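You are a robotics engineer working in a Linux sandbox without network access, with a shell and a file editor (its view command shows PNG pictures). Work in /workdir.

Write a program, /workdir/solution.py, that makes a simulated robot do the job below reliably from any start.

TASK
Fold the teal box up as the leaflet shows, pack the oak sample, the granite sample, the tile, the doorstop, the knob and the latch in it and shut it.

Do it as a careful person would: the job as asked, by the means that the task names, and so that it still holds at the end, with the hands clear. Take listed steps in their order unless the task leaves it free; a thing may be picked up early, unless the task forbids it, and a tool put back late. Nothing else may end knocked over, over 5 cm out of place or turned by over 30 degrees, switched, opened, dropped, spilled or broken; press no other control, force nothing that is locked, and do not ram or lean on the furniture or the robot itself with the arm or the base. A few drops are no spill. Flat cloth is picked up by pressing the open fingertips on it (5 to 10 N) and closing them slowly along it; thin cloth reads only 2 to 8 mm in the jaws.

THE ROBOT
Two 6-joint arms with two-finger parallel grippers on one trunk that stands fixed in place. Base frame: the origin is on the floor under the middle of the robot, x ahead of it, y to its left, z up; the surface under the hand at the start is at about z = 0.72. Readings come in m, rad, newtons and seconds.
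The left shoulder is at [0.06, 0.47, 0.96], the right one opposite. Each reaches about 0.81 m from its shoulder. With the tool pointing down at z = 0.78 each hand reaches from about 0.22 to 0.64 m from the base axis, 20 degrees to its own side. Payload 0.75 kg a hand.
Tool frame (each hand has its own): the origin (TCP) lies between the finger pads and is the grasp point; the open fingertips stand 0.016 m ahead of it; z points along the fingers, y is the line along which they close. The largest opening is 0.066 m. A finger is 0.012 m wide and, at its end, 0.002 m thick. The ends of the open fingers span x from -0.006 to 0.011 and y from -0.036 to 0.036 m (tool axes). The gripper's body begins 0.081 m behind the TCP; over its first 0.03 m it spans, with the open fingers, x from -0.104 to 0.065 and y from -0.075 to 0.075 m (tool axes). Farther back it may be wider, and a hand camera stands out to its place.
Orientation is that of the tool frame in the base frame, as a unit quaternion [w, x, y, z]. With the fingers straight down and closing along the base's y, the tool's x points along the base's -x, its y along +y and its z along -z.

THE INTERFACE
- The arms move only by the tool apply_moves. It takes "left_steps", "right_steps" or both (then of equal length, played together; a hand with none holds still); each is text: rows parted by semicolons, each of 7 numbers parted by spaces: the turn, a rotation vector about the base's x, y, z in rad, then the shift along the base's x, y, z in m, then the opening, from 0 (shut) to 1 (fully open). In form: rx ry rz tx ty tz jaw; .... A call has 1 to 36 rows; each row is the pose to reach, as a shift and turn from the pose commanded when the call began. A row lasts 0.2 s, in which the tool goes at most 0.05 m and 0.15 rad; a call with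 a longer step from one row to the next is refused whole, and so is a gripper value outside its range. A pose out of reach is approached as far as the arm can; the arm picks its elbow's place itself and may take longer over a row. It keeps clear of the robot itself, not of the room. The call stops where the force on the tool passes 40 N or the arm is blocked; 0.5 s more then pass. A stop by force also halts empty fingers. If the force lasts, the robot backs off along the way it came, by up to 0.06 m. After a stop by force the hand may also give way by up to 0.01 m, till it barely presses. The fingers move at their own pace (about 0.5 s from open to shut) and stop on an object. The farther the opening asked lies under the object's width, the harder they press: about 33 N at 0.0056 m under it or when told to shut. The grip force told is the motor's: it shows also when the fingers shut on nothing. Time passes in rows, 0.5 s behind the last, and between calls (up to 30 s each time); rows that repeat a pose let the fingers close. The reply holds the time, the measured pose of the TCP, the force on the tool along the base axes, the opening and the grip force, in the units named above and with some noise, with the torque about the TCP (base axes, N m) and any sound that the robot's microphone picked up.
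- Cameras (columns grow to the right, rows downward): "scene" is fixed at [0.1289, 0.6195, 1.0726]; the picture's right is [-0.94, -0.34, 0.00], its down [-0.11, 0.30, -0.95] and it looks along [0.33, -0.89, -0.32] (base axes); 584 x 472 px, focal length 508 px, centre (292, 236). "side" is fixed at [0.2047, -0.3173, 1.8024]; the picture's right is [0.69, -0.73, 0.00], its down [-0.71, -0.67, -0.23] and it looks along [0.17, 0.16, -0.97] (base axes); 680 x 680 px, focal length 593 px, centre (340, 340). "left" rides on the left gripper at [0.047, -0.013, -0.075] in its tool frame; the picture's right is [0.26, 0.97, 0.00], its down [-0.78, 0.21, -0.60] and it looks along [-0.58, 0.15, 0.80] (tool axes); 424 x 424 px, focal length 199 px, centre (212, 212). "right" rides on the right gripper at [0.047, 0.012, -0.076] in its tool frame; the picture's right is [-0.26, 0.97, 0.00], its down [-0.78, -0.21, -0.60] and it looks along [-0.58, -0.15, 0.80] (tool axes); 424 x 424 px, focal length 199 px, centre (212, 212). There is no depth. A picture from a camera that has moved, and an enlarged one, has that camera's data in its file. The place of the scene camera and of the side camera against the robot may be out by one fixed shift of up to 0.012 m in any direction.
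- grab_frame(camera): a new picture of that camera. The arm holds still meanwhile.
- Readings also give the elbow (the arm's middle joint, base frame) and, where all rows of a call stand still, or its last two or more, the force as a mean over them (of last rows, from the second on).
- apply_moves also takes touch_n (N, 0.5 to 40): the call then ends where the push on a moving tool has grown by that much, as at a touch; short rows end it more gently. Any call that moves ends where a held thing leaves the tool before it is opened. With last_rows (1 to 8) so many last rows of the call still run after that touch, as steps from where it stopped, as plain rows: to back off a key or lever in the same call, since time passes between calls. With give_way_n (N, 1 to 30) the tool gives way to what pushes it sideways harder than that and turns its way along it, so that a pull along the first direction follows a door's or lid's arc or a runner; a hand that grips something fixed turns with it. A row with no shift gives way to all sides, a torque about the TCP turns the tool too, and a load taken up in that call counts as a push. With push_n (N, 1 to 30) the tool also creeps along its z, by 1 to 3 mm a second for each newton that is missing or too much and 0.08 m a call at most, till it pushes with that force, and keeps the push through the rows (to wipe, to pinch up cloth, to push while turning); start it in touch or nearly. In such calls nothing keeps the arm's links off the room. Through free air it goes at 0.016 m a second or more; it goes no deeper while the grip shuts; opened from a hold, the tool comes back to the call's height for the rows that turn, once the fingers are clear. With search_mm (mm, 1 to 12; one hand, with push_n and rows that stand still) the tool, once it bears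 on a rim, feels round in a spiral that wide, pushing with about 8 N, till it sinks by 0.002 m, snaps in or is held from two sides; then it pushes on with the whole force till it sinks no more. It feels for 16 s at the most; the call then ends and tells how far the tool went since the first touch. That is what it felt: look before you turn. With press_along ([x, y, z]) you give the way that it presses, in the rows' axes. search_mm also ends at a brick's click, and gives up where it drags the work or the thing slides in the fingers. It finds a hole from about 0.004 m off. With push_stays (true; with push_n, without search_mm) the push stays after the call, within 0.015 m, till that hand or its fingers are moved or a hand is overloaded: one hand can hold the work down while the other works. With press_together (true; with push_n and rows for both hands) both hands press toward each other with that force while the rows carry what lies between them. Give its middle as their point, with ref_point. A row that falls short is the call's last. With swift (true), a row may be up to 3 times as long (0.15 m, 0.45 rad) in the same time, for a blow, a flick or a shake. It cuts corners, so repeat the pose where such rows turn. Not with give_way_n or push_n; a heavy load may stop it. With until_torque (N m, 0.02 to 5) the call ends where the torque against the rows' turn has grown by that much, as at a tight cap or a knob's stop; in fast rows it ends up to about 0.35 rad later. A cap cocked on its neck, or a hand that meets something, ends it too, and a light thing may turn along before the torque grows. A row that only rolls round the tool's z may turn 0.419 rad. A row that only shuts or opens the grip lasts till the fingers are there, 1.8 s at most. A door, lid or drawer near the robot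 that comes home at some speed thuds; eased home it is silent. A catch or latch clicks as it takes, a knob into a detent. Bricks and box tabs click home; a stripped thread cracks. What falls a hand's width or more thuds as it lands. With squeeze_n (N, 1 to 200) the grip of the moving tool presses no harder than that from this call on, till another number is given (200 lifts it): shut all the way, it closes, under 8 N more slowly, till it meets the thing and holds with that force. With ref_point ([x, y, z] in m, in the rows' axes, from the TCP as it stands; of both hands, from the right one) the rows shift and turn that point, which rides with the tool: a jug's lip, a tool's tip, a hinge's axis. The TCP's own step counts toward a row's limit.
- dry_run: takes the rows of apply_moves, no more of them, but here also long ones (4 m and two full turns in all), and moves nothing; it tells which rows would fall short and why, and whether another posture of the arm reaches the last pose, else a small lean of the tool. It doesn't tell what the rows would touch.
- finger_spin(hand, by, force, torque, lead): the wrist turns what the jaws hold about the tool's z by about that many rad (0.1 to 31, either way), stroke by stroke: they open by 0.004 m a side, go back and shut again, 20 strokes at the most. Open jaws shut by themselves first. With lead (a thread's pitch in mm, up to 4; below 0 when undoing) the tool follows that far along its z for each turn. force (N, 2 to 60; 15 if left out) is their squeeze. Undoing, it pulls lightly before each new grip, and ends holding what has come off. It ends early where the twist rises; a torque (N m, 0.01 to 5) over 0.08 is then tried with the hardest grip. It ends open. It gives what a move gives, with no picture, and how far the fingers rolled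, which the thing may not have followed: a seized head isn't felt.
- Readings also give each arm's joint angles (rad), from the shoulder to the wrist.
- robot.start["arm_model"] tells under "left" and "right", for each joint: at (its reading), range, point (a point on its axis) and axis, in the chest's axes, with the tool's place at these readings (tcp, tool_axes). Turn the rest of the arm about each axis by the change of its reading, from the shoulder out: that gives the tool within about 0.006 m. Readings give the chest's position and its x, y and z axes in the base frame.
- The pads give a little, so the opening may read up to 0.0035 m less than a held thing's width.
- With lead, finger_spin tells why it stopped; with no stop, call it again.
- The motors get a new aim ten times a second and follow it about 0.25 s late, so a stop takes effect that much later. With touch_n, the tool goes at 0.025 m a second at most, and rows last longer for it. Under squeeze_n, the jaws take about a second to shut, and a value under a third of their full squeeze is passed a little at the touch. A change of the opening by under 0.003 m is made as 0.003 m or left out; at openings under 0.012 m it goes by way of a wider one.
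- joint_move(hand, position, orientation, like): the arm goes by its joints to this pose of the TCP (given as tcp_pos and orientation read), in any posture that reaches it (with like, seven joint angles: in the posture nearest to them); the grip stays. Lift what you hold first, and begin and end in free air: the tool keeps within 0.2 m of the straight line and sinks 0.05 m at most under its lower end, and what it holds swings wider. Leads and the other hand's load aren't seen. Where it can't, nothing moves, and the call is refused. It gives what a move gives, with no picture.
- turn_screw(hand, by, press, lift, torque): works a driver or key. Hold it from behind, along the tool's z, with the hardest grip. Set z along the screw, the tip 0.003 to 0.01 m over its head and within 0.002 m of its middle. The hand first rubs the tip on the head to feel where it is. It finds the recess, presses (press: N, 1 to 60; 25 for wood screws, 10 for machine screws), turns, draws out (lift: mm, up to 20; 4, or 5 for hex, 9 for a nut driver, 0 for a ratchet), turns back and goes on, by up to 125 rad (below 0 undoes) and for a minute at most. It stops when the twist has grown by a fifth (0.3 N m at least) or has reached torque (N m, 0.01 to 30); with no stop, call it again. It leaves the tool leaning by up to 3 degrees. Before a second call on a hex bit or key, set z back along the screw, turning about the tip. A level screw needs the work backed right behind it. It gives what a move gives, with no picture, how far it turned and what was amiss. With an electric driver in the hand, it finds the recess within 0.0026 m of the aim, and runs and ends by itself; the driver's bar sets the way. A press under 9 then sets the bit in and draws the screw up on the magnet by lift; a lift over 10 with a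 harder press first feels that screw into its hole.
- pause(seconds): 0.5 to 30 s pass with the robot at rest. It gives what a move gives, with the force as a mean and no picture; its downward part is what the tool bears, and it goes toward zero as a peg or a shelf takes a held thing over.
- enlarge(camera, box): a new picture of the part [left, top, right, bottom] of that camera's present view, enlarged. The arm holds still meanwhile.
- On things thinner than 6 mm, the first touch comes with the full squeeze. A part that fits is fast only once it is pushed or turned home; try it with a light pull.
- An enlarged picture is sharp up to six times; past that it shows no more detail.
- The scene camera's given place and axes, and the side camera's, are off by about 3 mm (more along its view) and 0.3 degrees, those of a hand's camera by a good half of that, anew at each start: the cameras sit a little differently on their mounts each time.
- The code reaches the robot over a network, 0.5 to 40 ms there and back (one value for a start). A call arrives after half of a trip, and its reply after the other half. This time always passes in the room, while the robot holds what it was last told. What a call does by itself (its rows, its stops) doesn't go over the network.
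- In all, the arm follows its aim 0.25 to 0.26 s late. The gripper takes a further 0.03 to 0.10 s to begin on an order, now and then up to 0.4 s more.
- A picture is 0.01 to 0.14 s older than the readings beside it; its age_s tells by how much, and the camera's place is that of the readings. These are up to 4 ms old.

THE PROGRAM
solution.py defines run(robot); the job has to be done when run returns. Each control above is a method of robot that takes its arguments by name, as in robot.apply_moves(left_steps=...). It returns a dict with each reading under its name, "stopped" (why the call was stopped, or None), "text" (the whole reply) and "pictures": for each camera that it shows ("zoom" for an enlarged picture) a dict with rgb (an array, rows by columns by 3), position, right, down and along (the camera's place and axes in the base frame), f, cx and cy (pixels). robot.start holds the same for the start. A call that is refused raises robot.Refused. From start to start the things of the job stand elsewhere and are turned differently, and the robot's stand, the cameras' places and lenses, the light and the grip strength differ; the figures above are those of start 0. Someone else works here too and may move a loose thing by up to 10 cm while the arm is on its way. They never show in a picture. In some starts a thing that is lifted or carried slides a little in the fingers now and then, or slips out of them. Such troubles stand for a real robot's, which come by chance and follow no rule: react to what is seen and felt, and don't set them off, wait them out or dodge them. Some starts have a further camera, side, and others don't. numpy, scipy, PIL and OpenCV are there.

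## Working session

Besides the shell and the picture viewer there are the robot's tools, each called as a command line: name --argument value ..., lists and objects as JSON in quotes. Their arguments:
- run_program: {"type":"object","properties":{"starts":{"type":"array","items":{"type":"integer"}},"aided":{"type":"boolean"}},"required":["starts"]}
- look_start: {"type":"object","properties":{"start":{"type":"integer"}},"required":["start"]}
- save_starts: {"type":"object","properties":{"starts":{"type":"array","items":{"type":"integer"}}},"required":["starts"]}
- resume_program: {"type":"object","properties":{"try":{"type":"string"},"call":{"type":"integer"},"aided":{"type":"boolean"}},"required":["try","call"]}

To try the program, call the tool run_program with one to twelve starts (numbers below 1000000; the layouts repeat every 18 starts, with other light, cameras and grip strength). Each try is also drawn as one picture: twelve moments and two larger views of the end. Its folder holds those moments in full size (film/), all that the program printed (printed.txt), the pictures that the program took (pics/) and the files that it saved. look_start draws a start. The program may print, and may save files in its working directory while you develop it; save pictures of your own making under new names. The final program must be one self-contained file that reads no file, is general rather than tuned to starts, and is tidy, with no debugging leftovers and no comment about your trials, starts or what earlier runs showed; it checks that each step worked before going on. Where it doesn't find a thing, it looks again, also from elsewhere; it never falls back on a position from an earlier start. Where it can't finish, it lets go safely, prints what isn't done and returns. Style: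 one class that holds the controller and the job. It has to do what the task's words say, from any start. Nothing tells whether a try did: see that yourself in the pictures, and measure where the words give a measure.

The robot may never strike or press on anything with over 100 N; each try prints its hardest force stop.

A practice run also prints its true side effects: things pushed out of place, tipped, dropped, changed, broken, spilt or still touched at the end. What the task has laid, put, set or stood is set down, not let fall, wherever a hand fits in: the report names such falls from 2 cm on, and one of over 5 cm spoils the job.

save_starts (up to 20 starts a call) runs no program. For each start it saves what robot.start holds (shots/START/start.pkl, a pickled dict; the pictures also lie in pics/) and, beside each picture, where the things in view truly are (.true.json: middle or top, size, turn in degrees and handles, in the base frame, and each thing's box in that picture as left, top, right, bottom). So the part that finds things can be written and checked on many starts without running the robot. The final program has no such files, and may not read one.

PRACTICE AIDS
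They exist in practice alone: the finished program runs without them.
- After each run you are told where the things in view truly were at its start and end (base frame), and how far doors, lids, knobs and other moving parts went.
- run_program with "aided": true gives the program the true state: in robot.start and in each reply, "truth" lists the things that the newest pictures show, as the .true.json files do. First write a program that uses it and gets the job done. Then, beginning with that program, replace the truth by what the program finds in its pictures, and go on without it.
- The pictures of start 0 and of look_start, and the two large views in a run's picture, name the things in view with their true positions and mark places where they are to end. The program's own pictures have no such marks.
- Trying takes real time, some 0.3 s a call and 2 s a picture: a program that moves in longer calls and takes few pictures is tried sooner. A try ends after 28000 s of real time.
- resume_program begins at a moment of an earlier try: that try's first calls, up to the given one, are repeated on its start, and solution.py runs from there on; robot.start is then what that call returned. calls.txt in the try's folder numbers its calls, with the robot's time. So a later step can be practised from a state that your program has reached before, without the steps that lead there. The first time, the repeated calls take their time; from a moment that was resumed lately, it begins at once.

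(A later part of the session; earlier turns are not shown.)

run_program --starts '[0,2,10,15]' --aided true

```text
start 0: the program ran to its end; ended at 1262 s after 706 calls; force stops 0; side effects: none; picture: runs/064_start0/film.png
truly, at the start (base frame, m): teal box middle [0.379, -0.295, 0.721], turned 168.0 degrees; oak sample middle [0.353, 0.124, 0.729], turned -48.0 degrees; teal box inside top [0.378, -0.296, 0.723], turned 168.0 degrees; granite sample middle [0.447, 0.144, 0.729], turned -120.0 degrees; tile middle [0.473, 0.002, 0.729], turned -15.0 degrees; doorstop middle [0.322, -0.05, 0.731], turned 122.0 degrees; knob middle [0.556, -0.05, 0.731], turned 93.0 degrees; latch middle [0.618, 0.115, 0.73], turned -141.0 degrees; teal box front wall middle [0.405, -0.171, 0.721], turned to -0.0 degrees (shut 90.0, open 0.0); teal box wall top middle [0.411, -0.144, 0.721], turned to -0.0 degrees (shut 90.0, open 0.0); teal box right front ear middle [0.287, -0.144, 0.721], turned to -0.0 degrees (shut 90.0, open 0.0); teal box right side middle [0.26, -0.269, 0.721], turned to 0.0 degrees (shut 90.0, open 0.0); teal box inner wall middle [0.417, -0.117, 0.721], turned to 0.0 degrees (shut 90.0, open 0.0); teal box left front ear middle [0.524, -0.196, 0.721], turned to -0.0 degrees (shut 90.0, open 0.0); teal box left side middle [0.497, -0.32, 0.721], turned to 0.0 degrees (shut 90.0, open 0.0); teal box back wall middle [0.352, -0.418, 0.721], turned to -0.0 degrees (shut 90.0, open 0.0)
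truly, at the end (base frame, m): teal box middle [0.328, -0.1, 0.722], turned 175.0 degrees; oak sample middle [0.353, 0.124, 0.729], turned -48.0 degrees; teal box inside top [0.328, -0.102, 0.723], turned 175.0 degrees; granite sample middle [0.447, 0.144, 0.729], turned -120.0 degrees; tile middle [0.28, 0.159, 0.729], turned -135.0 degrees; doorstop middle [0.361, 0.199, 0.731], turned 82.0 degrees; knob middle [0.556, -0.05, 0.731], turned 93.0 degrees; latch middle [0.618, 0.115, 0.73], turned -141.0 degrees; teal box lid flap middle [0.296, -0.463, 0.722], turned to 0.1 degrees (shut 90.0, open 0.0); teal box lid middle [0.307, -0.346, 0.721], turned to 0.0 degrees (shut 90.0, open 0.0); teal box right lid wing middle [0.195, -0.34, 0.722], turned to 0.5 degrees (shut 90.0, open 0.0); teal box left lid wing middle [0.417, -0.36, 0.722], turned to 0.2 degrees (shut 90.0, open 0.0); teal box back wall middle [0.317, -0.226, 0.721], turned to -0.0 degrees (shut 90.0, open 0.0); teal box right back ear middle [0.248, -0.192, 0.749], turned to 90.1 degrees (shut 90.0, open 0.0); teal box left back ear middle [0.392, -0.204, 0.749], turned to 90.1 degrees (shut 90.0, open 0.0); teal box left side middle [0.427, -0.109, 0.746], turned to 83.1 degrees (shut 90.0, open 0.0)
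truly, parts that move: teal box front wall turns from 90 (shut) to 0 (open) degrees: -0 at the start, -1.5 to 91 on the way, 52.3 at the end; teal box wall top turns from 90 (shut) to 0 (open) degrees: -0 at the start, -0.6 to 60 on the way, 33.4 at the end; teal box right front ear turns from 90 (shut) to 0 (open) degrees: -0 at the start, -6.8 to 158 on the way, 87.7 at the end; teal box right side turns from 90 (shut) to 0 (open) degrees: 0 at the start, -0.1 to 138.8 on the way, 83 at the end; teal box inner wall turns from 90 (shut) to 0 (open) degrees: 0 at the start, -0.3 to 124.7 on the way, 73.5 at the end; teal box left front ear turns from 90 (shut) to 0 (open) degrees: -0 at the start, -7.1 to 158.5 on the way, 87.6 at the end; teal box left side turns from 90 (shut) to 0 (open) degrees: 0 at the start, 0 to 139 on the way, 83.1 at the end; teal box back wall turns from 90 (shut) to 0 (open) degrees: -0 at the start, -0.8 to 2.7 on the way, -0 at the end
473 roll in did not work: stopped in row 4 (left hand): the held thing left the tool; the commanded pose is now the measured one
526 roll in did not work: stopped in row 4 (left hand): the held thing left the tool; the commanded pose is now the measured one
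580 roll in did not work: stopped in row 4 (left hand): the held thing left the tool; the commanded pose is now the measured one
670 Not done (roll in keeps failing): the box is neither folded up nor shut; not packed: oak sample, granite sample, tile, doorstop, knob, latch.
670 END calls 706 t 1262 cpu 104 {} front 52 back -0 lid 0 tuck 0 w+ 0 w- 0

start 2: the program ran to its end; ended at 1467 s after 745 calls; force stops 0; side effects: none; picture: runs/064_start2/film.png
truly, at the start (base frame, m): teal box middle [0.329, -0.356, 0.721], turned 142.0 degrees; oak sample middle [0.418, 0.023, 0.729], turned -2.0 degrees; teal box inside top [0.328, -0.357, 0.723], turned 142.0 degrees; granite sample middle [0.293, 0.13, 0.729], turned 3.0 degrees; tile middle [0.504, -0.048, 0.729], turned -86.0 degrees; doorstop middle [0.263, 0.044, 0.731], turned -35.0 degrees; knob middle [0.416, 0.11, 0.731], turned 92.0 degrees; latch middle [0.314, -0.068, 0.73], turned 143.0 degrees; teal box front wall middle [0.406, -0.256, 0.721], turned to -0.0 degrees (shut 90.0, open 0.0); teal box wall top middle [0.423, -0.233, 0.721], turned to -0.0 degrees (shut 90.0, open 0.0); teal box right side middle [0.233, -0.282, 0.721], turned to 0.0 degrees (shut 90.0, open 0.0); teal box right front ear middle [0.31, -0.181, 0.721], turned to -0.0 degrees (shut 90.0, open 0.0); teal box inner wall middle [0.439, -0.212, 0.721], turned to 0.0 degrees (shut 90.0, open 0.0); teal box left side middle [0.425, -0.43, 0.721], turned to 0.0 degrees (shut 90.0, open 0.0); teal box left front ear middle [0.502, -0.328, 0.721], turned to -0.0 degrees (shut 90.0, open 0.0); teal box back wall middle [0.252, -0.456, 0.721], turned to -0.0 degrees (shut 90.0, open 0.0)
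truly, at the end (base frame, m): teal box middle [0.413, -0.195, 0.721], turned -179.0 degrees; oak sample middle [0.463, -0.151, 0.732], turned 91.0 degrees; teal box inside top [0.413, -0.197, 0.723], turned -179.0 degrees; granite sample middle [0.361, -0.156, 0.732], turned 91.0 degrees; tile middle [0.363, -0.252, 0.732], turned 91.0 degrees; doorstop middle [0.464, -0.258, 0.734], turned 56.0 degrees; knob middle [0.462, -0.211, 0.734], turned 123.0 degrees; latch middle [0.411, -0.201, 0.733], turned -88.0 degrees; teal box right back ear middle [0.345, -0.294, 0.746], turned to 90.9 degrees (shut 90.0, open 0.0); teal box back wall middle [0.414, -0.298, 0.746], turned to 87.5 degrees (shut 90.0, open 0.0); teal box right lid wing middle [0.321, -0.2, 0.753], turned to 89.3 degrees (shut 90.0, open 0.0); teal box lid middle [0.413, -0.203, 0.772], turned to 91.4 degrees (shut 90.0, open 0.0); teal box left back ear middle [0.483, -0.292, 0.746], turned to 90.9 degrees (shut 90.0, open 0.0); teal box right side middle [0.316, -0.197, 0.746], turned to 89.5 degrees (shut 90.0, open 0.0); teal box left lid wing middle [0.505, -0.197, 0.753], turned to 88.7 degrees (shut 90.0, open 0.0); teal box left side middle [0.509, -0.194, 0.746], turned to 89.5 degrees (shut 90.0, open 0.0)
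truly, parts that move: teal box front wall turns from 90 (shut) to 0 (open) degrees: -0 at the start, -3.3 to 90.5 on the way, 89.5 at the end; teal box wall top turns from 90 (shut) to 0 (open) degrees: -0 at the start, -0.1 to 101.3 on the way, 79.6 at the end; teal box right side turns from 90 (shut) to 0 (open) degrees: 0 at the start, -0.1 to 139.8 on the way, 89.5 at the end; teal box right front ear turns from 90 (shut) to 0 (open) degrees: -0 at the start, -8 to 157.1 on the way, 89.6 at the end; teal box inner wall turns from 90 (shut) to 0 (open) degrees: 0 at the start, 0 to 108.6 on the way, 99.5 at the end; teal box left side turns from 90 (shut) to 0 (open) degrees: 0 at the start, -0.1 to 140.3 on the way, 89.5 at the end; teal box left front ear turns from 90 (shut) to 0 (open) degrees: -0 at the start, -9.1 to 158 on the way, 89.6 at the end; teal box back wall turns from 90 (shut) to 0 (open) degrees: -0 at the start, -0.8 to 87.5 on the way, 87.5 at the end
707 swing lid did not work: the box is not where it was
721 The box is folded, packed and shut.
721 END calls 745 t 1467 cpu 115 {'oak ': '51 43 12', 'gran': '-51 40 12', 'tile': '-51 -56 12', 'door': '50 -64 14', 'knob': '49 -17 14', 'latc': '-2 -6 13'} front 90 back 88 lid 91 tuck 88 w+ 89 w- 89

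start 10: the program ran to its end; ended at 1167 s after 623 calls; force stops 1, the hardest at 40 N; side effects: none; picture: runs/064_start10/film.png
truly, at the start (base frame, m): teal box middle [0.432, -0.242, 0.721], turned 157.0 degrees; oak sample middle [0.431, 0.028, 0.729], turned -38.0 degrees; teal box inside top [0.431, -0.244, 0.723], turned 157.0 degrees; granite sample middle [0.464, 0.131, 0.729], turned 172.0 degrees; tile middle [0.595, 0.255, 0.729], turned 10.0 degrees; doorstop middle [0.317, 0.102, 0.731], turned -146.0 degrees; knob middle [0.385, 0.285, 0.731], turned -137.0 degrees; latch middle [0.638, 0.092, 0.73], turned 44.0 degrees; teal box right side middle [0.32, -0.195, 0.721], turned to 0.0 degrees (shut 90.0, open 0.0); teal box right front ear middle [0.371, -0.078, 0.721], turned to -0.0 degrees (shut 90.0, open 0.0); teal box front wall middle [0.482, -0.126, 0.721], turned to -0.0 degrees (shut 90.0, open 0.0); teal box wall top middle [0.493, -0.101, 0.721], turned to -0.0 degrees (shut 90.0, open 0.0); teal box inner wall middle [0.503, -0.076, 0.721], turned to 0.0 degrees (shut 90.0, open 0.0); teal box right back ear middle [0.271, -0.31, 0.721], turned to 0.0 degrees (shut 90.0, open 0.0); teal box back wall middle [0.382, -0.359, 0.721], turned to -0.0 degrees (shut 90.0, open 0.0); teal box left side middle [0.543, -0.29, 0.721], turned to 0.0 degrees (shut 90.0, open 0.0)
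truly, at the end (base frame, m): teal box middle [0.318, -0.064, 0.721], turned -172.0 degrees; oak sample middle [0.436, 0.036, 0.729], turned -53.0 degrees; teal box inside top [0.318, -0.066, 0.723], turned -172.0 degrees; granite sample middle [0.278, -0.128, 0.732], turned -83.0 degrees; tile middle [0.359, -0.012, 0.732], turned -83.0 degrees; doorstop middle [0.375, -0.119, 0.734], turned 82.0 degrees; knob middle [0.374, -0.069, 0.734], turned -8.0 degrees; latch middle [0.638, 0.092, 0.73], turned 44.0 degrees; teal box lid flap middle [0.366, -0.418, 0.78], turned to 0.0 degrees (shut 90.0, open 0.0); teal box right lid wing middle [0.24, -0.324, 0.756], turned to 0.2 degrees (shut 90.0, open 0.0); teal box lid middle [0.35, -0.305, 0.755], turned to -3.4 degrees (shut 90.0, open 0.0); teal box left lid wing middle [0.461, -0.294, 0.756], turned to 0.3 degrees (shut 90.0, open 0.0); teal box right back ear middle [0.262, -0.171, 0.747], turned to 89.8 degrees (shut 90.0, open 0.0); teal box back wall middle [0.334, -0.189, 0.728], turned to 15.7 degrees (shut 90.0, open 0.0); teal box left back ear middle [0.4, -0.152, 0.747], turned to 90.5 degrees (shut 90.0, open 0.0)
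truly, parts that move: teal box right side turns from 90 (shut) to 0 (open) degrees: 0 at the start, -0.4 to 138.5 on the way, 88.7 at the end; teal box right front ear turns from 90 (shut) to 0 (open) degrees: -0 at the start, -6.4 to 157.5 on the way, 89.6 at the end; teal box front wall turns from 90 (shut) to 0 (open) degrees: -0 at the start, -0.8 to 90.8 on the way, 89.5 at the end; teal box wall top turns from 90 (shut) to 0 (open) degrees: -0 at the start, -0.2 to 103.3 on the way, 80.2 at the end; teal box inner wall turns from 90 (shut) to 0 (open) degrees: 0 at the start, 0 to 111.1 on the way, 98.9 at the end; teal box right back ear turns from 90 (shut) to 0 (open) degrees: 0 at the start, -6.2 to 157.8 on the way, 89.8 at the end; teal box back wall turns from 90 (shut) to 0 (open) degrees: -0 at the start, -0.4 to 15.7 on the way, 15.7 at the end; teal box left side turns from 90 (shut) to 0 (open) degrees: 0 at the start, -0.1 to 138.6 on the way, 88.6 at the end
341 roll in did not work: stopped in row 1 (right hand): the force on the tool passed its limit at 40 N (the readings are from after the stop); the commanded pose is now the measured one
577 pack did not work: the latch is not where it was
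577 Not done (not to be seen: latch): the box is not shut; not packed: oak sample, latch.
577 END calls 623 t 1167 cpu 80 {'gran': '-49 -58 12', 'tile': '48 46 12', 'door': '49 -62 14', 'knob': '55 -13 14'} front 90 back 16 lid -3 tuck 0 w+ 0 w- 0

start 15: the program ran to its end; ended at 400 s after 167 calls; force stops 0; side effects: none; picture: runs/064_start15/film.png
truly, at the start (base frame, m): teal box middle [0.31, -0.242, 0.721], turned 179.0 degrees; oak sample middle [0.21, 0.167, 0.729], turned 132.0 degrees; teal box inside top [0.31, -0.243, 0.723], turned 179.0 degrees; granite sample middle [0.458, 0.076, 0.729], turned -84.0 degrees; tile middle [0.44, -0.022, 0.729], turned -170.0 degrees; doorstop middle [0.232, 0.008, 0.731], turned -86.0 degrees; knob middle [0.569, 0.003, 0.731], turned -165.0 degrees; latch middle [0.503, -0.203, 0.73], turned 68.0 degrees; teal box left side middle [0.431, -0.244, 0.721], turned to 0.0 degrees (shut 90.0, open 0.0); teal box left back ear middle [0.428, -0.37, 0.721], turned to 0.0 degrees (shut 90.0, open 0.0); teal box back wall middle [0.307, -0.368, 0.721], turned to -0.0 degrees (shut 90.0, open 0.0); teal box inner wall middle [0.314, -0.06, 0.721], turned to 0.0 degrees (shut 90.0, open 0.0); teal box left front ear middle [0.434, -0.117, 0.721], turned to -0.0 degrees (shut 90.0, open 0.0); teal box wall top middle [0.313, -0.088, 0.721], turned to -0.0 degrees (shut 90.0, open 0.0); teal box front wall middle [0.312, -0.116, 0.721], turned to -0.0 degrees (shut 90.0, open 0.0); teal box left lid wing middle [0.415, -0.495, 0.721], turned to 0.0 degrees (shut 90.0, open 0.0)
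truly, at the end (base frame, m): teal box middle [0.403, -0.439, 0.722], turned 164.0 degrees; oak sample middle [0.21, 0.167, 0.729], turned 132.0 degrees; teal box inside top [0.402, -0.44, 0.723], turned 164.0 degrees; granite sample middle [0.458, 0.076, 0.729], turned -84.0 degrees; tile middle [0.44, -0.022, 0.729], turned -170.0 degrees; doorstop middle [0.232, 0.008, 0.731], turned -86.0 degrees; knob middle [0.569, 0.003, 0.731], turned -165.0 degrees; latch middle [0.503, -0.203, 0.73], turned 68.0 degrees; teal box right side middle [0.289, -0.406, 0.733], turned to 27.6 degrees (shut 90.0, open 0.0); teal box right front ear middle [0.328, -0.287, 0.742], turned to 21.4 degrees (shut 90.0, open 0.0); teal box right back ear middle [0.255, -0.527, 0.733], turned to 0.9 degrees (shut 90.0, open 0.0); teal box back wall middle [0.368, -0.56, 0.722], turned to 0.0 degrees (shut 90.0, open 0.0); teal box left side middle [0.5, -0.466, 0.746], turned to 80.3 degrees (shut 90.0, open 0.0); teal box front wall middle [0.437, -0.317, 0.721], turned to -0.0 degrees (shut 90.0, open 0.0); teal box wall top middle [0.445, -0.29, 0.722], turned to 0.3 degrees (shut 90.0, open 0.0); teal box left back ear middle [0.465, -0.587, 0.746], turned to -1.0 degrees (shut 90.0, open 0.0)
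truly, parts that move: teal box left side turns from 90 (shut) to 0 (open) degrees: 0 at the start, -0.2 to 139.5 on the way, 80.3 at the end; teal box left back ear turns from 90 (shut) to 0 (open) degrees: 0 at the start, -7.6 to 0 on the way, -1 at the end; teal box back wall turns from 90 (shut) to 0 (open) degrees: -0 at the start, -0.1 to 0.1 on the way, 0 at the end; teal box inner wall turns from 90 (shut) to 0 (open) degrees: 0 at the start, 0 to 1.4 on the way, 1.2 at the end; teal box left front ear turns from 90 (shut) to 0 (open) degrees: -0 at the start, -8.6 to 50 on the way, 0.2 at the end; teal box wall top turns from 90 (shut) to 0 (open) degrees: -0 at the start, -0 to 0.4 on the way, 0.3 at the end; teal box front wall turns from 90 (shut) to 0 (open) degrees: -0 at the start, -0 to 0.5 on the way, -0 at the end; teal box left lid wing turns from 90 (shut) to 0 (open) degrees: 0 at the start, 0 to 0 on the way, 0 at the end
149 stand side did not work: there is no room for the right hand
151 stand side did not work: there is no room for the right hand
153 stand side did not work: there is no room for the right hand
155 stand side did not work: there is no room for the right hand
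157 stand side did not work: there is no room for the right hand
159 stand side did not work: there is no room for the right hand
161 stand side did not work: there is no room for the right hand
163 stand side did not work: there is no room for the right hand
163 Not done (stand side keeps failing): the box is neither folded up nor shut; not packed: oak sample, granite sample, tile, doorstop, knob, latch.
163 END calls 167 t 400 cpu 107 {} front -0 back 0 lid -0 tuck 0 w+ 0 w- 0
```

```bash
cd /workdir/dev && sed -n '/curl_rim/,$p' ../runs/064_start0/steps.txt | cut -c1-250 | head -24; echo; grep -n "^==" ../runs/064_start0/full.txt | sed -n '12,22p'
```

```text
282 curl_rim  w1.9 (296 err[-2 -2 -0] rim 64/1 inner 0/64 a[0.98 0.98]) | front 31 inner 64
296 roll_in  tile:l[0 0 -0] w41.3 door:l[0 0] w42.7 w1.9 >[340 -100 -8] (349 err[-1 0 0] rim 65/1 inner 1/64 a[0.97 0.97]) w9.5 w8.9 w8.1 (388 err[2 0 -0] front 43/52 rim 79/32 inner 33/73 a[0.97 0.97]) | front 52 rim 32 inner 73
388 roll_in  w8.6 w8.6 w8.1 (427 err[2 -2 0] front 39/52 rim 85/33 inner 33/73 a[0.95 0.95]) | 
427 roll_in  w9.7 w8.6 w8.6 w8.6 w8.1 (473 err[2 -3 1] front 37/52 rim 88/33 inner 33/73 a[0.94 0.95]) | 
roll in did not work: stopped in row 4 (left hand): the held thing left the tool; the commanded pose is now the measured one
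473 roll_in  w40.0 w42.7 w42.1 w41.0 w40.8 w40.5 w40.5 w40.2 (526 err[1 -3 0] rim 40/12 inner 37/61 a[0.94 0.93 0.94 0.94]) | rim 12 fe- 95 inner 61 fe+ 95
roll in did not work: stopped in row 4 (left hand): the held thing left the tool; the commanded pose is now the measured one
526 roll_in  w39.2 w41.3 w41.0 w40.8 w40.5 w40.5 w40.2 w40.0 (580 err[2 -2 1]  a[0.94 0.87 0.94 0.93]) | 
roll in did not work: stopped in row 4 (left hand): the held thing left the tool; the commanded pose is now the measured one
580 roll_in  w37.8 w38.6 w38.3 w38.1 w37.8 w37.8 w37.5 w37.5 (630 err[1 -3 1]  a[0.96 0.97]) | 
630 roll_in  w25.9 w22.1 w8.4 w8.4 w8.1 (670 err[0 -4 1] fe+ 96/88 a[0.92 0.97]) | rim 32 fe- 88 inner 74 fe+ 88
670 roll_in  w8.1 w8.1 w8.1 (704 err[2 -4 0] rim 12/33 inner 94/74 fe+ 96/88 a[0.93 0.97]) | 
Not done (roll in keeps failing): the box is neither folded up nor shut; not packed: oak sample, granite sample, tile, doorstop, knob, latch.
END calls 706 t 1262 cpu 104 {} front 52 back -0 lid 0 tuck 0 w+ 0 w- 0

180:== 296 roll_in 
239:== 388 roll_in 
270:== 427 roll_in 
306:== 473 roll_in 
354:== 526 roll_in 
401:== 580 roll_in 
444:== 630 roll_in 
475:== 670 roll_in 
```

```bash
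cd /workdir/dev && cut -c1-230 ../runs/064_start15/steps.txt | head -9; echo; sed -n '/curl_rim/,$p' ../runs/064_start10/steps.txt | cut -c1-250; head -1 ../runs/064_start10/steps.txt
```

```text
45 ready [309 -240 -1] err[-0.5 2.1 -0.4] leaflet[544 -318]  things door[0 1] tile[0 0 1] gran[1 0 1] knob[1 1] oak [-1 1 2] latc[2 1 -0]
45 tip_ear fe+ w62.2 (64 err[0 2 0]  a[0.92 0.92 0.92 0.93]) | fe+ 20
64 raise_side fe+ w42.5 | s+ 28
80 stand_side s+ w12.6 (97 err[-1 1 -0]  a[0.92 0.92 0.92 0.92]) | s+ 82 fe+ 0
97 tip_ear fe- w1.9 >[380 -440 -16] (113 err[0 3 0]  a[0.98 0.98]) w63.3 | fe- 22
132 raise_side fe- w42.5 >[400 -440 -16] | s- 28
stand side did not work: there is no room for the right hand
149 stand_side s- (151 err[0 3 0] fe- 10/21 a[0.98 0.98]) | 
stand side did not work: there is no room for the right hand

307 curl_rim  w2.0 >[350 -320 8] (325 err[-5 5 1]  a[0.99 0.99]) w2.2 (341 err[-4 4 1] inner -1/7 a[0.98 0.98]) | front 29 rim 54 inner 7
roll in did not work: stopped in row 1 (right hand): the force on the tool passed its limit at 40 N (the readings are from after the stop); the commanded pose is now the measured one
341 roll_in  w2.0 >[290 -140 0] (358 err[-6 5 0] rim 62/54 a[0.98 0.98]) w2.0 >[290 -140 0] (374 err[-5 4 0] rim 62/54 a[0.98 0.98]) w20.8 (405 err[-6 3 0] rim 77/60 inner 16/33 a[0.98 0.97]) | fe- 90 front 52 rim 60 inner 33
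405 roll_in  w2.0 >[300 -140 0] (421 err[-6 5 0] rim 77/60 inner 16/33 a[0.99 0.99]) w13.0 w10.7 w9.0 w9.0 <click, click> (462 err[-6 4 0]  a[0.98 0.99]) | s- 89 front 90 rim 80 inner 99 s+ 89
462 start_back  w8.5 (478 err[-7 4 1]  a[0.96 0.96]) | back 16
478 pack  door:r[-7 2] w42.5 | 
494 pack  tile:l[-8 5 1] w41.5 | lid -3
519 pack  w2.0 >[310 -60 8] (539 err[-6 4 0]  a[0.95 0.95]) knob:l[-11 4] w31.0 | 
560 pack  gran:l[-6 5 0] w41.5 | 
pack did not work: the latch is not where it was
577 pack  (587 err[-7 4 0]  a[0.95 0.95]) things latc[1 4 2] oak [-5 4 2] knob[-5 4] tile[-5 3 1] door[-4 4] gran[-5 1 1] | 
Not done (not to be seen: latch): the box is not shut; not packed: oak sample, latch.
END calls 623 t 1167 cpu 80 {'gran': '-49 -58 12', 'tile': '48 46 12', 'door': '49 -62 14', 'knob': '55 -13 14'} front 90 back 16 lid -3 tuck 0 w+ 0 w- 0
44 ready [427 -238 -23] err[-5.0 4.3 0.1] leaflet[630 -208]  things knob[-7 5] tile[-10 6 1] gran[-4 4 1] door[-7 3] oak [-6 4 2] latc[1 4 2]
```

```bash
cd /workdir/dev && ./fl 064_start0 "282 curl" "296 roll" 170; ./fl 064_start10 "307 curl" "341 roll" 170 | tail -14;  ./fl 064_start10 "341 roll" "405 roll" 170 | tail -22; ./fl 064_start2 "curl" "start_back" 170 | tail -42; grep -h "raise_front\|curl_rim" ../runs/06[04]*/steps.txt ../runs/05[678]*/full.txt | grep "|" | cut -c1-200
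```

```text
== 282 curl_rim 
285 glance by[1.1 2.4 -0.1] err[-0.3 4.5 -0.3] front 55/45 be- 93/90 be+ 93/90
286 r move w25.9 e[1 0 0] F[1 1 2] box[0 -39 0 0] front 35 inner -0
287 r jaws 0 w1.9 e[1 0 0] F[1 2 6] box[-1 -37 -1 0] front 24 rim 13 inner 15
288 r move w1.9 e[-1 -5 -3] F[-3 0 4] box[0 -8 1 0] front 20 rim 10 inner 108
289 r wait w1.9 e[0 -4 -3] F[-2 -1 4] box[0 -7 1 0] 
290 r move w1.9 e[-1 3 2] F[-5 -1 4] box[0 -14 1 0] rim 3 inner 78
291 r jaws 24 w23.8 e[-1 2 1] F[-4 -1 1] box[0 -15 1 0] front 31 rim 1 inner 64
292 r move w23.8 e[-1 -1 0] F[0 0 -3] box[0 -15 1 0] 
296 survey at[425 -338 17] by[3 -16 1] err[-1.7 -1.8 -0.3] agree[0.98 0.98] front 27/31 rim 64/1 inner 0/64 be- 93/90 be+ 93/90
282 curl_rim  w1.9 (296 err[-2 -2 -0] rim 64/1 inner 0/64 a[0.98 0.98]) | front 31 inner 64
== 296 roll_in 
319 r jaws 22 w22.0 e[7 -1 1] F[0 0 1] box[11 -9 -1 0] 
320 r move w22.0 e[12 4 0] F[-1 0 -3] box[11 -9 -1 0] 
325 survey at[357 -322 8] by[7 -2 -0] err[-4.6 4.6 0.6] agree[0.99 0.99] 
328 glance by[0.0 -0.0 0.1] err[-4.5 4.6 0.7] 
331 r move w25.7 e[0 -1 -1] F[3 5 -3] box[4 -5 -1 0] 
332 r jaws 0 w2.2 e[-1 -2 -1] F[2 4 0] box[4 -5 -1 0] 
333 r move w4.3 e[-2 1 0] F[1 2 11] box[1 -5 -1 0] front 29 rim 84 inner 22
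334 r wait w2.5 e[-4 0 -3] F[2 2 4] box[0 -6 -1 0] front 26 rim 103 inner 13
335 r move w2.5 e[-2 0 -3] F[-4 -2 2] box[1 -9 -1 0] rim 55 inner 7
336 r jaws 24 w24.5 e[-2 -1 -3] F[-4 -3 1] box[1 -9 -1 0] front 29
337 r move w24.5 e[-3 2 -2] F[0 0 -2] box[1 -9 -1 0] 
341 survey at[356 -327 8] by[-1 -5 -0] err[-4.0 4.0 0.5] agree[0.98 0.98] rim 61/54 inner -1/7 be- 92/90 be+ 93/90
307 curl_rim  w2.0 >[350 -320 8] (325 err[-5 5 1]  a[0.99 0.99]) w2.2 (341 err[-4 4 1] inner -1/7 a[0.98 0.98]) | front 29 rim 54 inner 7
== 341 roll_in 
381 glance by[0.3 -0.3 0.1] err[-6.1 3.1 0.2] fe- 90/87 rim 62/54 inner 0/7 be+ 93/90
382 l move w50.0 e[4 1 0] F[-2 3 4] box[6 -3 0 0] front 57 rim 73 inner 10
383 l move w50.5 e[5 1 -1] F[-3 9 4] box[6 -3 0 0] fe- 89 front 84 rim 59
384 l move w47.3 e[4 1 -0] F[-2 6 3] box[6 -2 0 0] fe- 95 front 86 rim 63 fe+ 95
385 l move w47.5 e[6 2 -1] F[-2 7 4] box[6 -2 0 0] fe- 102 front 90 rim 79 inner 15 fe+ 102
386 l move w44.5 e[6 0 4] F[-2 8 9] box[7 -2 0 0] fe- 100 rim 89 inner 21 fe+ 100
387 l move w39.8 e[4 1 -1] F[-2 5 5] box[7 -2 0 0] fe- 93 rim 99 inner 36 fe+ 93
STOP stopped in row 3 (left hand): the held thing left the tool; the commanded pose is now the measured one
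388 l move w30.0 e[0 0 0] F[0 0 1] box[7 -2 0 0] inner 52
389 r move w0.0 e[0 3 2] F[1 3 4] box[7 -2 0 0] 
390 r move w0.0 e[0 2 2] F[3 5 13] box[6 -2 0 0] 
391 r move w0.0 e[0 2 2] F[3 7 18] box[6 -3 0 0] fe- 91 fe+ 92
392 l move w22.5 e[4 -2 3] F[7 -13 -12] box[6 -4 0 0] fe- 90 rim 97 inner 62 fe+ 90
393 l move w20.8 e[2 -6 3] F[6 -17 -12] box[5 -3 0 0] 
394 l jaws 0 w20.8 e[1 -6 3] F[6 -16 -13] box[5 -3 0 0] 
STOP stopped in row 1 (right hand): the force on the tool passed its limit at 40 N (the readings are from after the stop); the commanded pose is now the measured one
roll in did not work: stopped in row 1 (right hand): the force on the tool passed its limit at 40 N (the readings are from after the stop); the commanded pose is now the 
396 l move w24.0 e[6 -5 7] F[1 -2 -2] box[5 0 0 0] front 52 rim 60 inner 33
398 r move w0.0 e[1 -2 1] F[4 3 -4] box[5 0 0 0] 
405 survey at[289 -136 0] by[-1 3 0] err[-5.7 3.4 0.4] agree[0.98 0.97] rim 77/60 inner 16/33 be+ 93/90
341 roll_in  w2.0 >[290 -140 0] (358 err[-6 5 0] rim 62/54 a[0.98 0.98]) w2.0 >[290 -140 0] (374 err[-5 4 0] rim 62/54 a[0.98 0.98]) w20.8 (405 err[-6 3 0] rim 77/60 inne
== 405 roll_in 
== 415 roll_in 
418 glance by[1.7 -1.5 -0.3] err[0.8 1.5 -0.0] be- 94/91 be+ 93/90
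420 r move w26.0 e[-1 0 -1] F[0 0 2] box[-1 -1 0 0] 
421 r jaws 0 w1.8 e[0 0 -2] F[3 1 6] box[-1 -1 0 0] 
422 r move w1.8 e[0 0 -2] F[3 0 6] box[-1 -1 0 0] 
423 r move w1.8 e[-2 -1 -1] F[-8 -6 1] box[75 220 -14 0] 
424 r move w1.8 e[0 1 -0] F[-5 -8 2] box[0 -1 1 0] 
425 r jaws 22 w21.8 e[-1 1 -2] F[-6 -9 1] box[0 -1 1 0] 
426 r move w21.8 e[1 -1 1] F[5 4 -3] box[0 -1 1 0] 
431 survey at[390 -78 -7] by[0 2 1] err[-0.1 2.6 -0.1] agree[0.91 0.91 0.91 0.91] be+ 93/90
436 r move w0.0 e[-1 1 -0] F[3 4 -4] box[0 -3 0 0] 
437 r move w0.0 e[1 2 3] F[-5 -5 14] box[1 0 0 0] 
438 r move w0.0 e[1 1 2] F[-3 -3 17] box[2 0 0 0] 
439 r move w0.0 e[1 2 2] F[-2 -5 21] box[2 0 0 0] 
442 glance by[1.7 1.4 0.1] err[-0.4 1.9 -0.1] be+ 93/90
443 l move w49.8 e[4 4 2] F[-4 3 3] box[1 -2 0 0] front 60 rim 72
444 l move w50.3 e[5 3 -1] F[-5 6 2] box[1 -2 0 0] front 80 rim 59 fe- 88
445 l move w47.5 e[5 2 3] F[-3 4 5] box[1 -2 0 0] front 85 rim 70 fe- 92 inner 5 fe+ 95
446 l move w47.5 e[5 4 0] F[-4 4 5] box[1 -2 0 0] rim 92 inner 8 fe+ 99
447 l move w44.2 e[6 0 8] F[-5 8 14] box[1 -2 0 0] inner 18
448 l move w39.5 e[6 -1 9] F[1 0 4] box[1 -2 0 0] front 87 rim 89 fe- 89 inner 41 fe+ 92
449 l move w29.1 e[2 -1 2] F[-6 7 4] box[1 -2 0 0] front 89 rim 97 inner 57 fe+ 90
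450 l move w23.1 e[1 -2 1] F[11 -11 -5] box[-1 -1 0 0] rim 94 inner 66
STOP stopped in row 3 (left hand): the held thing left the tool; the commanded pose is now the measured one
451 l move w8.4 e[0 0 0] F[0 0 1] box[-1 -1 0 0] rim 72 inner 109
452 r move w0.0 e[2 2 4] F[-3 -3 4] box[-1 -1 1 0] 
453 r move w0.0 e[2 1 2] F[0 2 14] box[-1 -1 1 0] 
454 r move w0.0 e[2 2 3] F[1 3 17] box[-1 -1 1 0] 
455 l jaws 0 w8.4 e[0 0 -0] F[1 -1 1] box[-1 -1 1 0] 
456 l jaws 0 w8.4 e[0 0 -0] F[0 0 1] box[-1 -1 1 0] 
457 l jaws 0 soft w9.0 e[0 0 0] F[-4 4 -0] box[-1 -1 1 0] 
458 l move w9.0 e[1 0 6] F[-8 9 5] box[-1 -1 0 0] rim 75 inner 105
459 l jaws 0 w8.3 e[1 0 6] F[-4 4 8] box[-1 -1 0 0] 
460 l jaws 0 soft w9.0 e[1 0 6] F[-4 4 8] box[-1 -1 0 0] 
! heard: click, click
461 l move w9.1 e[2 -1 9] F[-7 7 9] box[-1 -1 0 0] rim 80 inner 101
462 l jaws 24 soft w24.1 e[3 -2 4] F[-2 2 2] box[-1 -1 0 0] 
463 l move w24.1 e[8 -6 15] F[-1 0 -3] box[-1 -1 0 0] s+ 89
464 r move w0.0 e[1 0 5] F[0 1 -3] box[-3 -5 0 0] 
472 survey at[388 -80 -7] by[-3 -3 1] err[0.3 2.1 0.5] agree[0.99 0.98] s- 92/89 fe- 87/90 be+ 93/90
415 roll_in  w1.8 >[390 -80 -8] (431 err[0 3 -0]  a[0.91 0.91 0.91 0.91]) w8.4 w8.4 w8.3 <click, click> | front 90 rim 80 s- 89 fe- 90 inner 99 s+ 89
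== 472 start_back 
250 raise_front  w1.9 >[420 -320 16] w5.1 w3.0 | front 45 fe- 88
282 curl_rim  w1.9 (296 err[-2 -2 -0] rim 64/1 inner 0/64 a[0.98 0.98]) | front 31 inner 64
271 raise_front  w2.0 >[350 -300 8] (287 err[-5 4 0]  a[0.99 0.99]) w6.0 w3.5 (307 err[-4 5 -0]  a[0.96 0.99]) | front 37
307 curl_rim  w2.0 >[350 -320 8] (325 err[-5 5 1]  a[0.99 0.99]) w2.2 (341 err[-4 4 1] inner -1/7 a[0.98 0.98]) | front 29 rim 54 inner 7
368 raise_front  w1.8 >[340 -300 8] (382 err[0 3 -0]  a[0.99 0.99]) w4.2 w2.5 (400 err[0 4 0]  a[0.99 0.99]) | front 39 rim 4
400 curl_rim  w2.2 (415 err[-1 3 0]  a[0.96 0.96]) | front 33 rim 53
253 raise_front  w1.9 >[400 -300 16] (269 err[11 8 1]  a[0.99 0.99]) w5.6 (286 err[11 7 1]  a[0.99 0.99]) | front 38 rim 6
286 curl_rim  w2.2 (302 err[12 7 1]  a[0.97 0.97]) | front 32 rim 57
279 raise_front  w1.9 >[350 -300 8] (293 err[-10 -1 -0]  a[0.99 0.99]) w5.1 (308 err[-10 -1 -0]  a[0.97 0.98]) | front 48 fe- 89
308 curl_rim  w2.2 (324 err[-10 -1 -1]  a[0.98 0.95]) | front 42 rim 53
269 raise_front  w1.9 >[360 -300 8] (285 err[-2 4 1]  a[0.99 0.99]) w3.8 (301 err[-2 5 1]  a[0.98 0.98]) | front 48
301 curl_rim  w2.2 (317 err[-2 3 1]  a[0.98 0.98]) | front 38 rim 56
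286 raise_front  w5.2 w3.9 | front 44
306 curl_rim  w2.1 | front 35 rim 58
286 raise_front  w1.9 >[350 -300 8] (302 err[-10 -1 -0]  a[0.99 0.99]) w5.8 w3.2 (321 err[-10 0 -0]  a[0.94 0.94]) | front 39
321 curl_rim  w1.9 >[340 -320 8] (337 err[-10 -1 -1]  a[0.94 0.94]) w2.2 (351 err[-10 -1 -0]  a[0.97 0.82]) | front 33 rim 53
```

```bash
cd /workdir/dev && ./fl 064_start0 "250 raise" "282 curl" 170 | tail -12; cat show.py; python3 show.py 064_start0 285 285t; grep -A1 "== .* curl_rim" ../runs/0[56]*/full.txt | grep glance | cut -c1-150;  grep -B0 -A14 "== .* curl_rim" ../runs/0[56]*/full.txt | grep glance | cut -c1-150
```

```text
270 r move w2.2 e[1 1 2] F[6 6 -3] box[-2 -2 -1 1] front 41 rim 3 inner 1
271 r jaws 10 w10.3 e[2 1 2] F[6 6 -4] box[-3 -8 -1 3] front 30
272 r move w10.3 e[-1 1 -1] F[1 1 1] box[-3 -15 0 1] 
273 r jaws 0 w3.0 e[0 1 -0] F[-1 2 6] box[-3 -13 0 0] front 35 rim 7
274 r move w3.0 e[3 0 8] F[0 1 6] box[0 -10 -1 0] front 78 rim 10 fe- 87
275 r wait w2.7 e[4 -2 9] F[0 -1 4] box[0 -10 -1 0] front 80
276 r move w2.4 e[2 0 4] F[-3 -3 6] box[-1 -9 0 0] front 45 rim 5
277 r jaws 30 w30.2 e[0 1 1] F[-4 -4 2] box[-1 -9 0 0] rim 1
278 r move w30.2 e[-2 0 -2] F[-5 -5 1] box[-1 -9 0 0] 
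282 survey at[422 -324 16] by[0 -7 -0] err[-1.5 2.2 -0.2] agree[0.97 0.97] be- 93/90 be+ 93/90
250 raise_front  w1.9 >[420 -320 16] w5.1 w3.0 | front 45 fe- 88
== 282 curl_rim 
"""show.py run call [call..]: the views with the state that was believed just after"""
exec(open('/workdir/dev/o.py').read())
R=glob.glob('/workdir/runs/%s*'%sys.argv[1])[0]; L=pickle.load(open(R+'/log.pkl','rb')); rec=[r for r in L['rec'] if 'n' in r]
pics=sorted(f for f in glob.glob(R+'/pics/*.png') if '/000_' not in f)
def getview(n):
    i=[r['n'] for r in rec].index(n); r=rec[i]; v=make_view(loadpic(pics[i+len(pics)-len(rec)]),r['hand'],r['q']); set_camera(v,r['state'][ERRORS[r['hand']]]); return v,r
def true_state(r):
    s=r['state'].copy(); s[PLACE]=r['tplace']; s[BENDS]=[r['tb'].get(n,0) for n in NAMES]; return s
if __name__=='__main__' and len(sys.argv)>2:
    ims=[]
    for a in sys.argv[2:]:
        v,r=getview(int(a.rstrip('t'))); s=true_state(r) if a[-1]=='t' else r['state']
        ims.append(draw(v,s,1.4*424/v.image.shape[0],a+' %s %.2f %d'%(r['by'],*agreement([v],state_frames(s)))))
    grid(ims,3,'/tmp/a.png')
../runs/052_start6/full.txt-   312 glance by[0.4 -0.2 0.3] err[-0.6 2.1 0.6] 
../runs/056_start12/full.txt-   289 glance by[1.0 0.6 0.2] err[12.3 7.8 1.0] rim 9/6 be- 93/90 be+ 95/90
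../runs/056_start3/full.txt-   311 glance by[-0.0 1.6 0.0] err[-9.7 0.9 -0.4] be- 93/90 be+ 94/90
../runs/056_start6/full.txt-   304 glance by[1.0 0.1 0.2] err[-1.4 4.6 1.2] fe- 92/89 w+ -3/0
../runs/058_start1/full.txt-   309 glance by[-0.6 -0.9 0.3] err[-2.1 1.7 0.8] fe- 91/88 front 47/44
../runs/058_start3/full.txt-   324 glance by[0.6 0.3 0.1] err[-9.6 -0.0 -0.1] be- 94/91 be+ 94/90
../runs/060_start5/full.txt-   350 glance by[0.2 0.3 0.1] err[1.9 2.6 0.7] be+ 93/90 w+ -3/0
../runs/064_start0/full.txt-   285 glance by[1.1 2.4 -0.1] err[-0.3 4.5 -0.3] front 55/45 be- 93/90 be+ 93/90
../runs/064_start10/full.txt-   310 glance by[0.3 0.2 -0.2] err[-3.8 4.8 -0.3] s- 86/83
../runs/064_start2/full.txt-   403 glance by[0.7 -0.3 0.0] err[0.6 3.2 0.3] rim 1/4 be- 94/91
../runs/052_start6/full.txt-   312 glance by[0.4 -0.2 0.3] err[-0.6 2.1 0.6] 
../runs/052_start6/full.txt-   327 glance by[0.5 1.0 -0.1] err[0.7 0.4 0.3] 
../runs/056_start12/full.txt-   289 glance by[1.0 0.6 0.2] err[12.3 7.8 1.0] rim 9/6 be- 93/90 be+ 95/90
../runs/056_start12/full.txt-   305 glance by[-0.4 -1.2 -0.2] err[11.3 5.6 1.1] be- 94/90 be+ 95/90
../runs/056_start3/full.txt-   311 glance by[-0.0 1.6 0.0] err[-9.7 0.9 -0.4] be- 93/90 be+ 94/90
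../runs/056_start3/full.txt-   327 glance by[2.1 0.3 -0.1] err[-7.5 -1.1 -0.6] be- 93/90 be+ 94/90
../runs/056_start6/full.txt-   304 glance by[1.0 0.1 0.2] err[-1.4 4.6 1.2] fe- 92/89 w+ -3/0
../runs/056_start6/full.txt-   320 glance by[2.3 0.5 -0.0] err[0.6 3.7 0.8] be+ 92/90 w+ -3/0
../runs/058_start1/full.txt-   309 glance by[-0.6 -0.9 0.3] err[-2.1 1.7 0.8] fe- 91/88 front 47/44
../runs/058_start3/full.txt-   324 glance by[0.6 0.3 0.1] err[-9.6 -0.0 -0.1] be- 94/91 be+ 94/90
../runs/058_start3/full.txt-   340 glance by[0.4 0.5 -0.1] err[-9.4 -0.5 -0.8] be- 94/91 be+ 94/90
../runs/060_start5/full.txt-   350 glance by[0.2 0.3 0.1] err[1.9 2.6 0.7] be+ 93/90 w+ -3/0
../runs/060_start5/full.txt-   364 glance by[1.5 1.1 -0.0] err[4.3 2.3 0.1] be+ 93/90 w+ -3/0
../runs/064_start0/full.txt-   285 glance by[1.1 2.4 -0.1] err[-0.3 4.5 -0.3] front 55/45 be- 93/90 be+ 93/90
../runs/064_start10/full.txt-   310 glance by[0.3 0.2 -0.2] err[-3.8 4.8 -0.3] s- 86/83
../runs/064_start10/full.txt-   328 glance by[0.0 -0.0 0.1] err[-4.5 4.6 0.7] 
../runs/064_start2/full.txt-   403 glance by[0.7 -0.3 0.0] err[0.6 3.2 0.3] rim 1/4 be- 94/91
../runs/064_start2/full.txt-   418 glance by[1.7 -1.5 -0.3] err[0.8 1.5 -0.0] be- 94/91 be+ 93/90
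```

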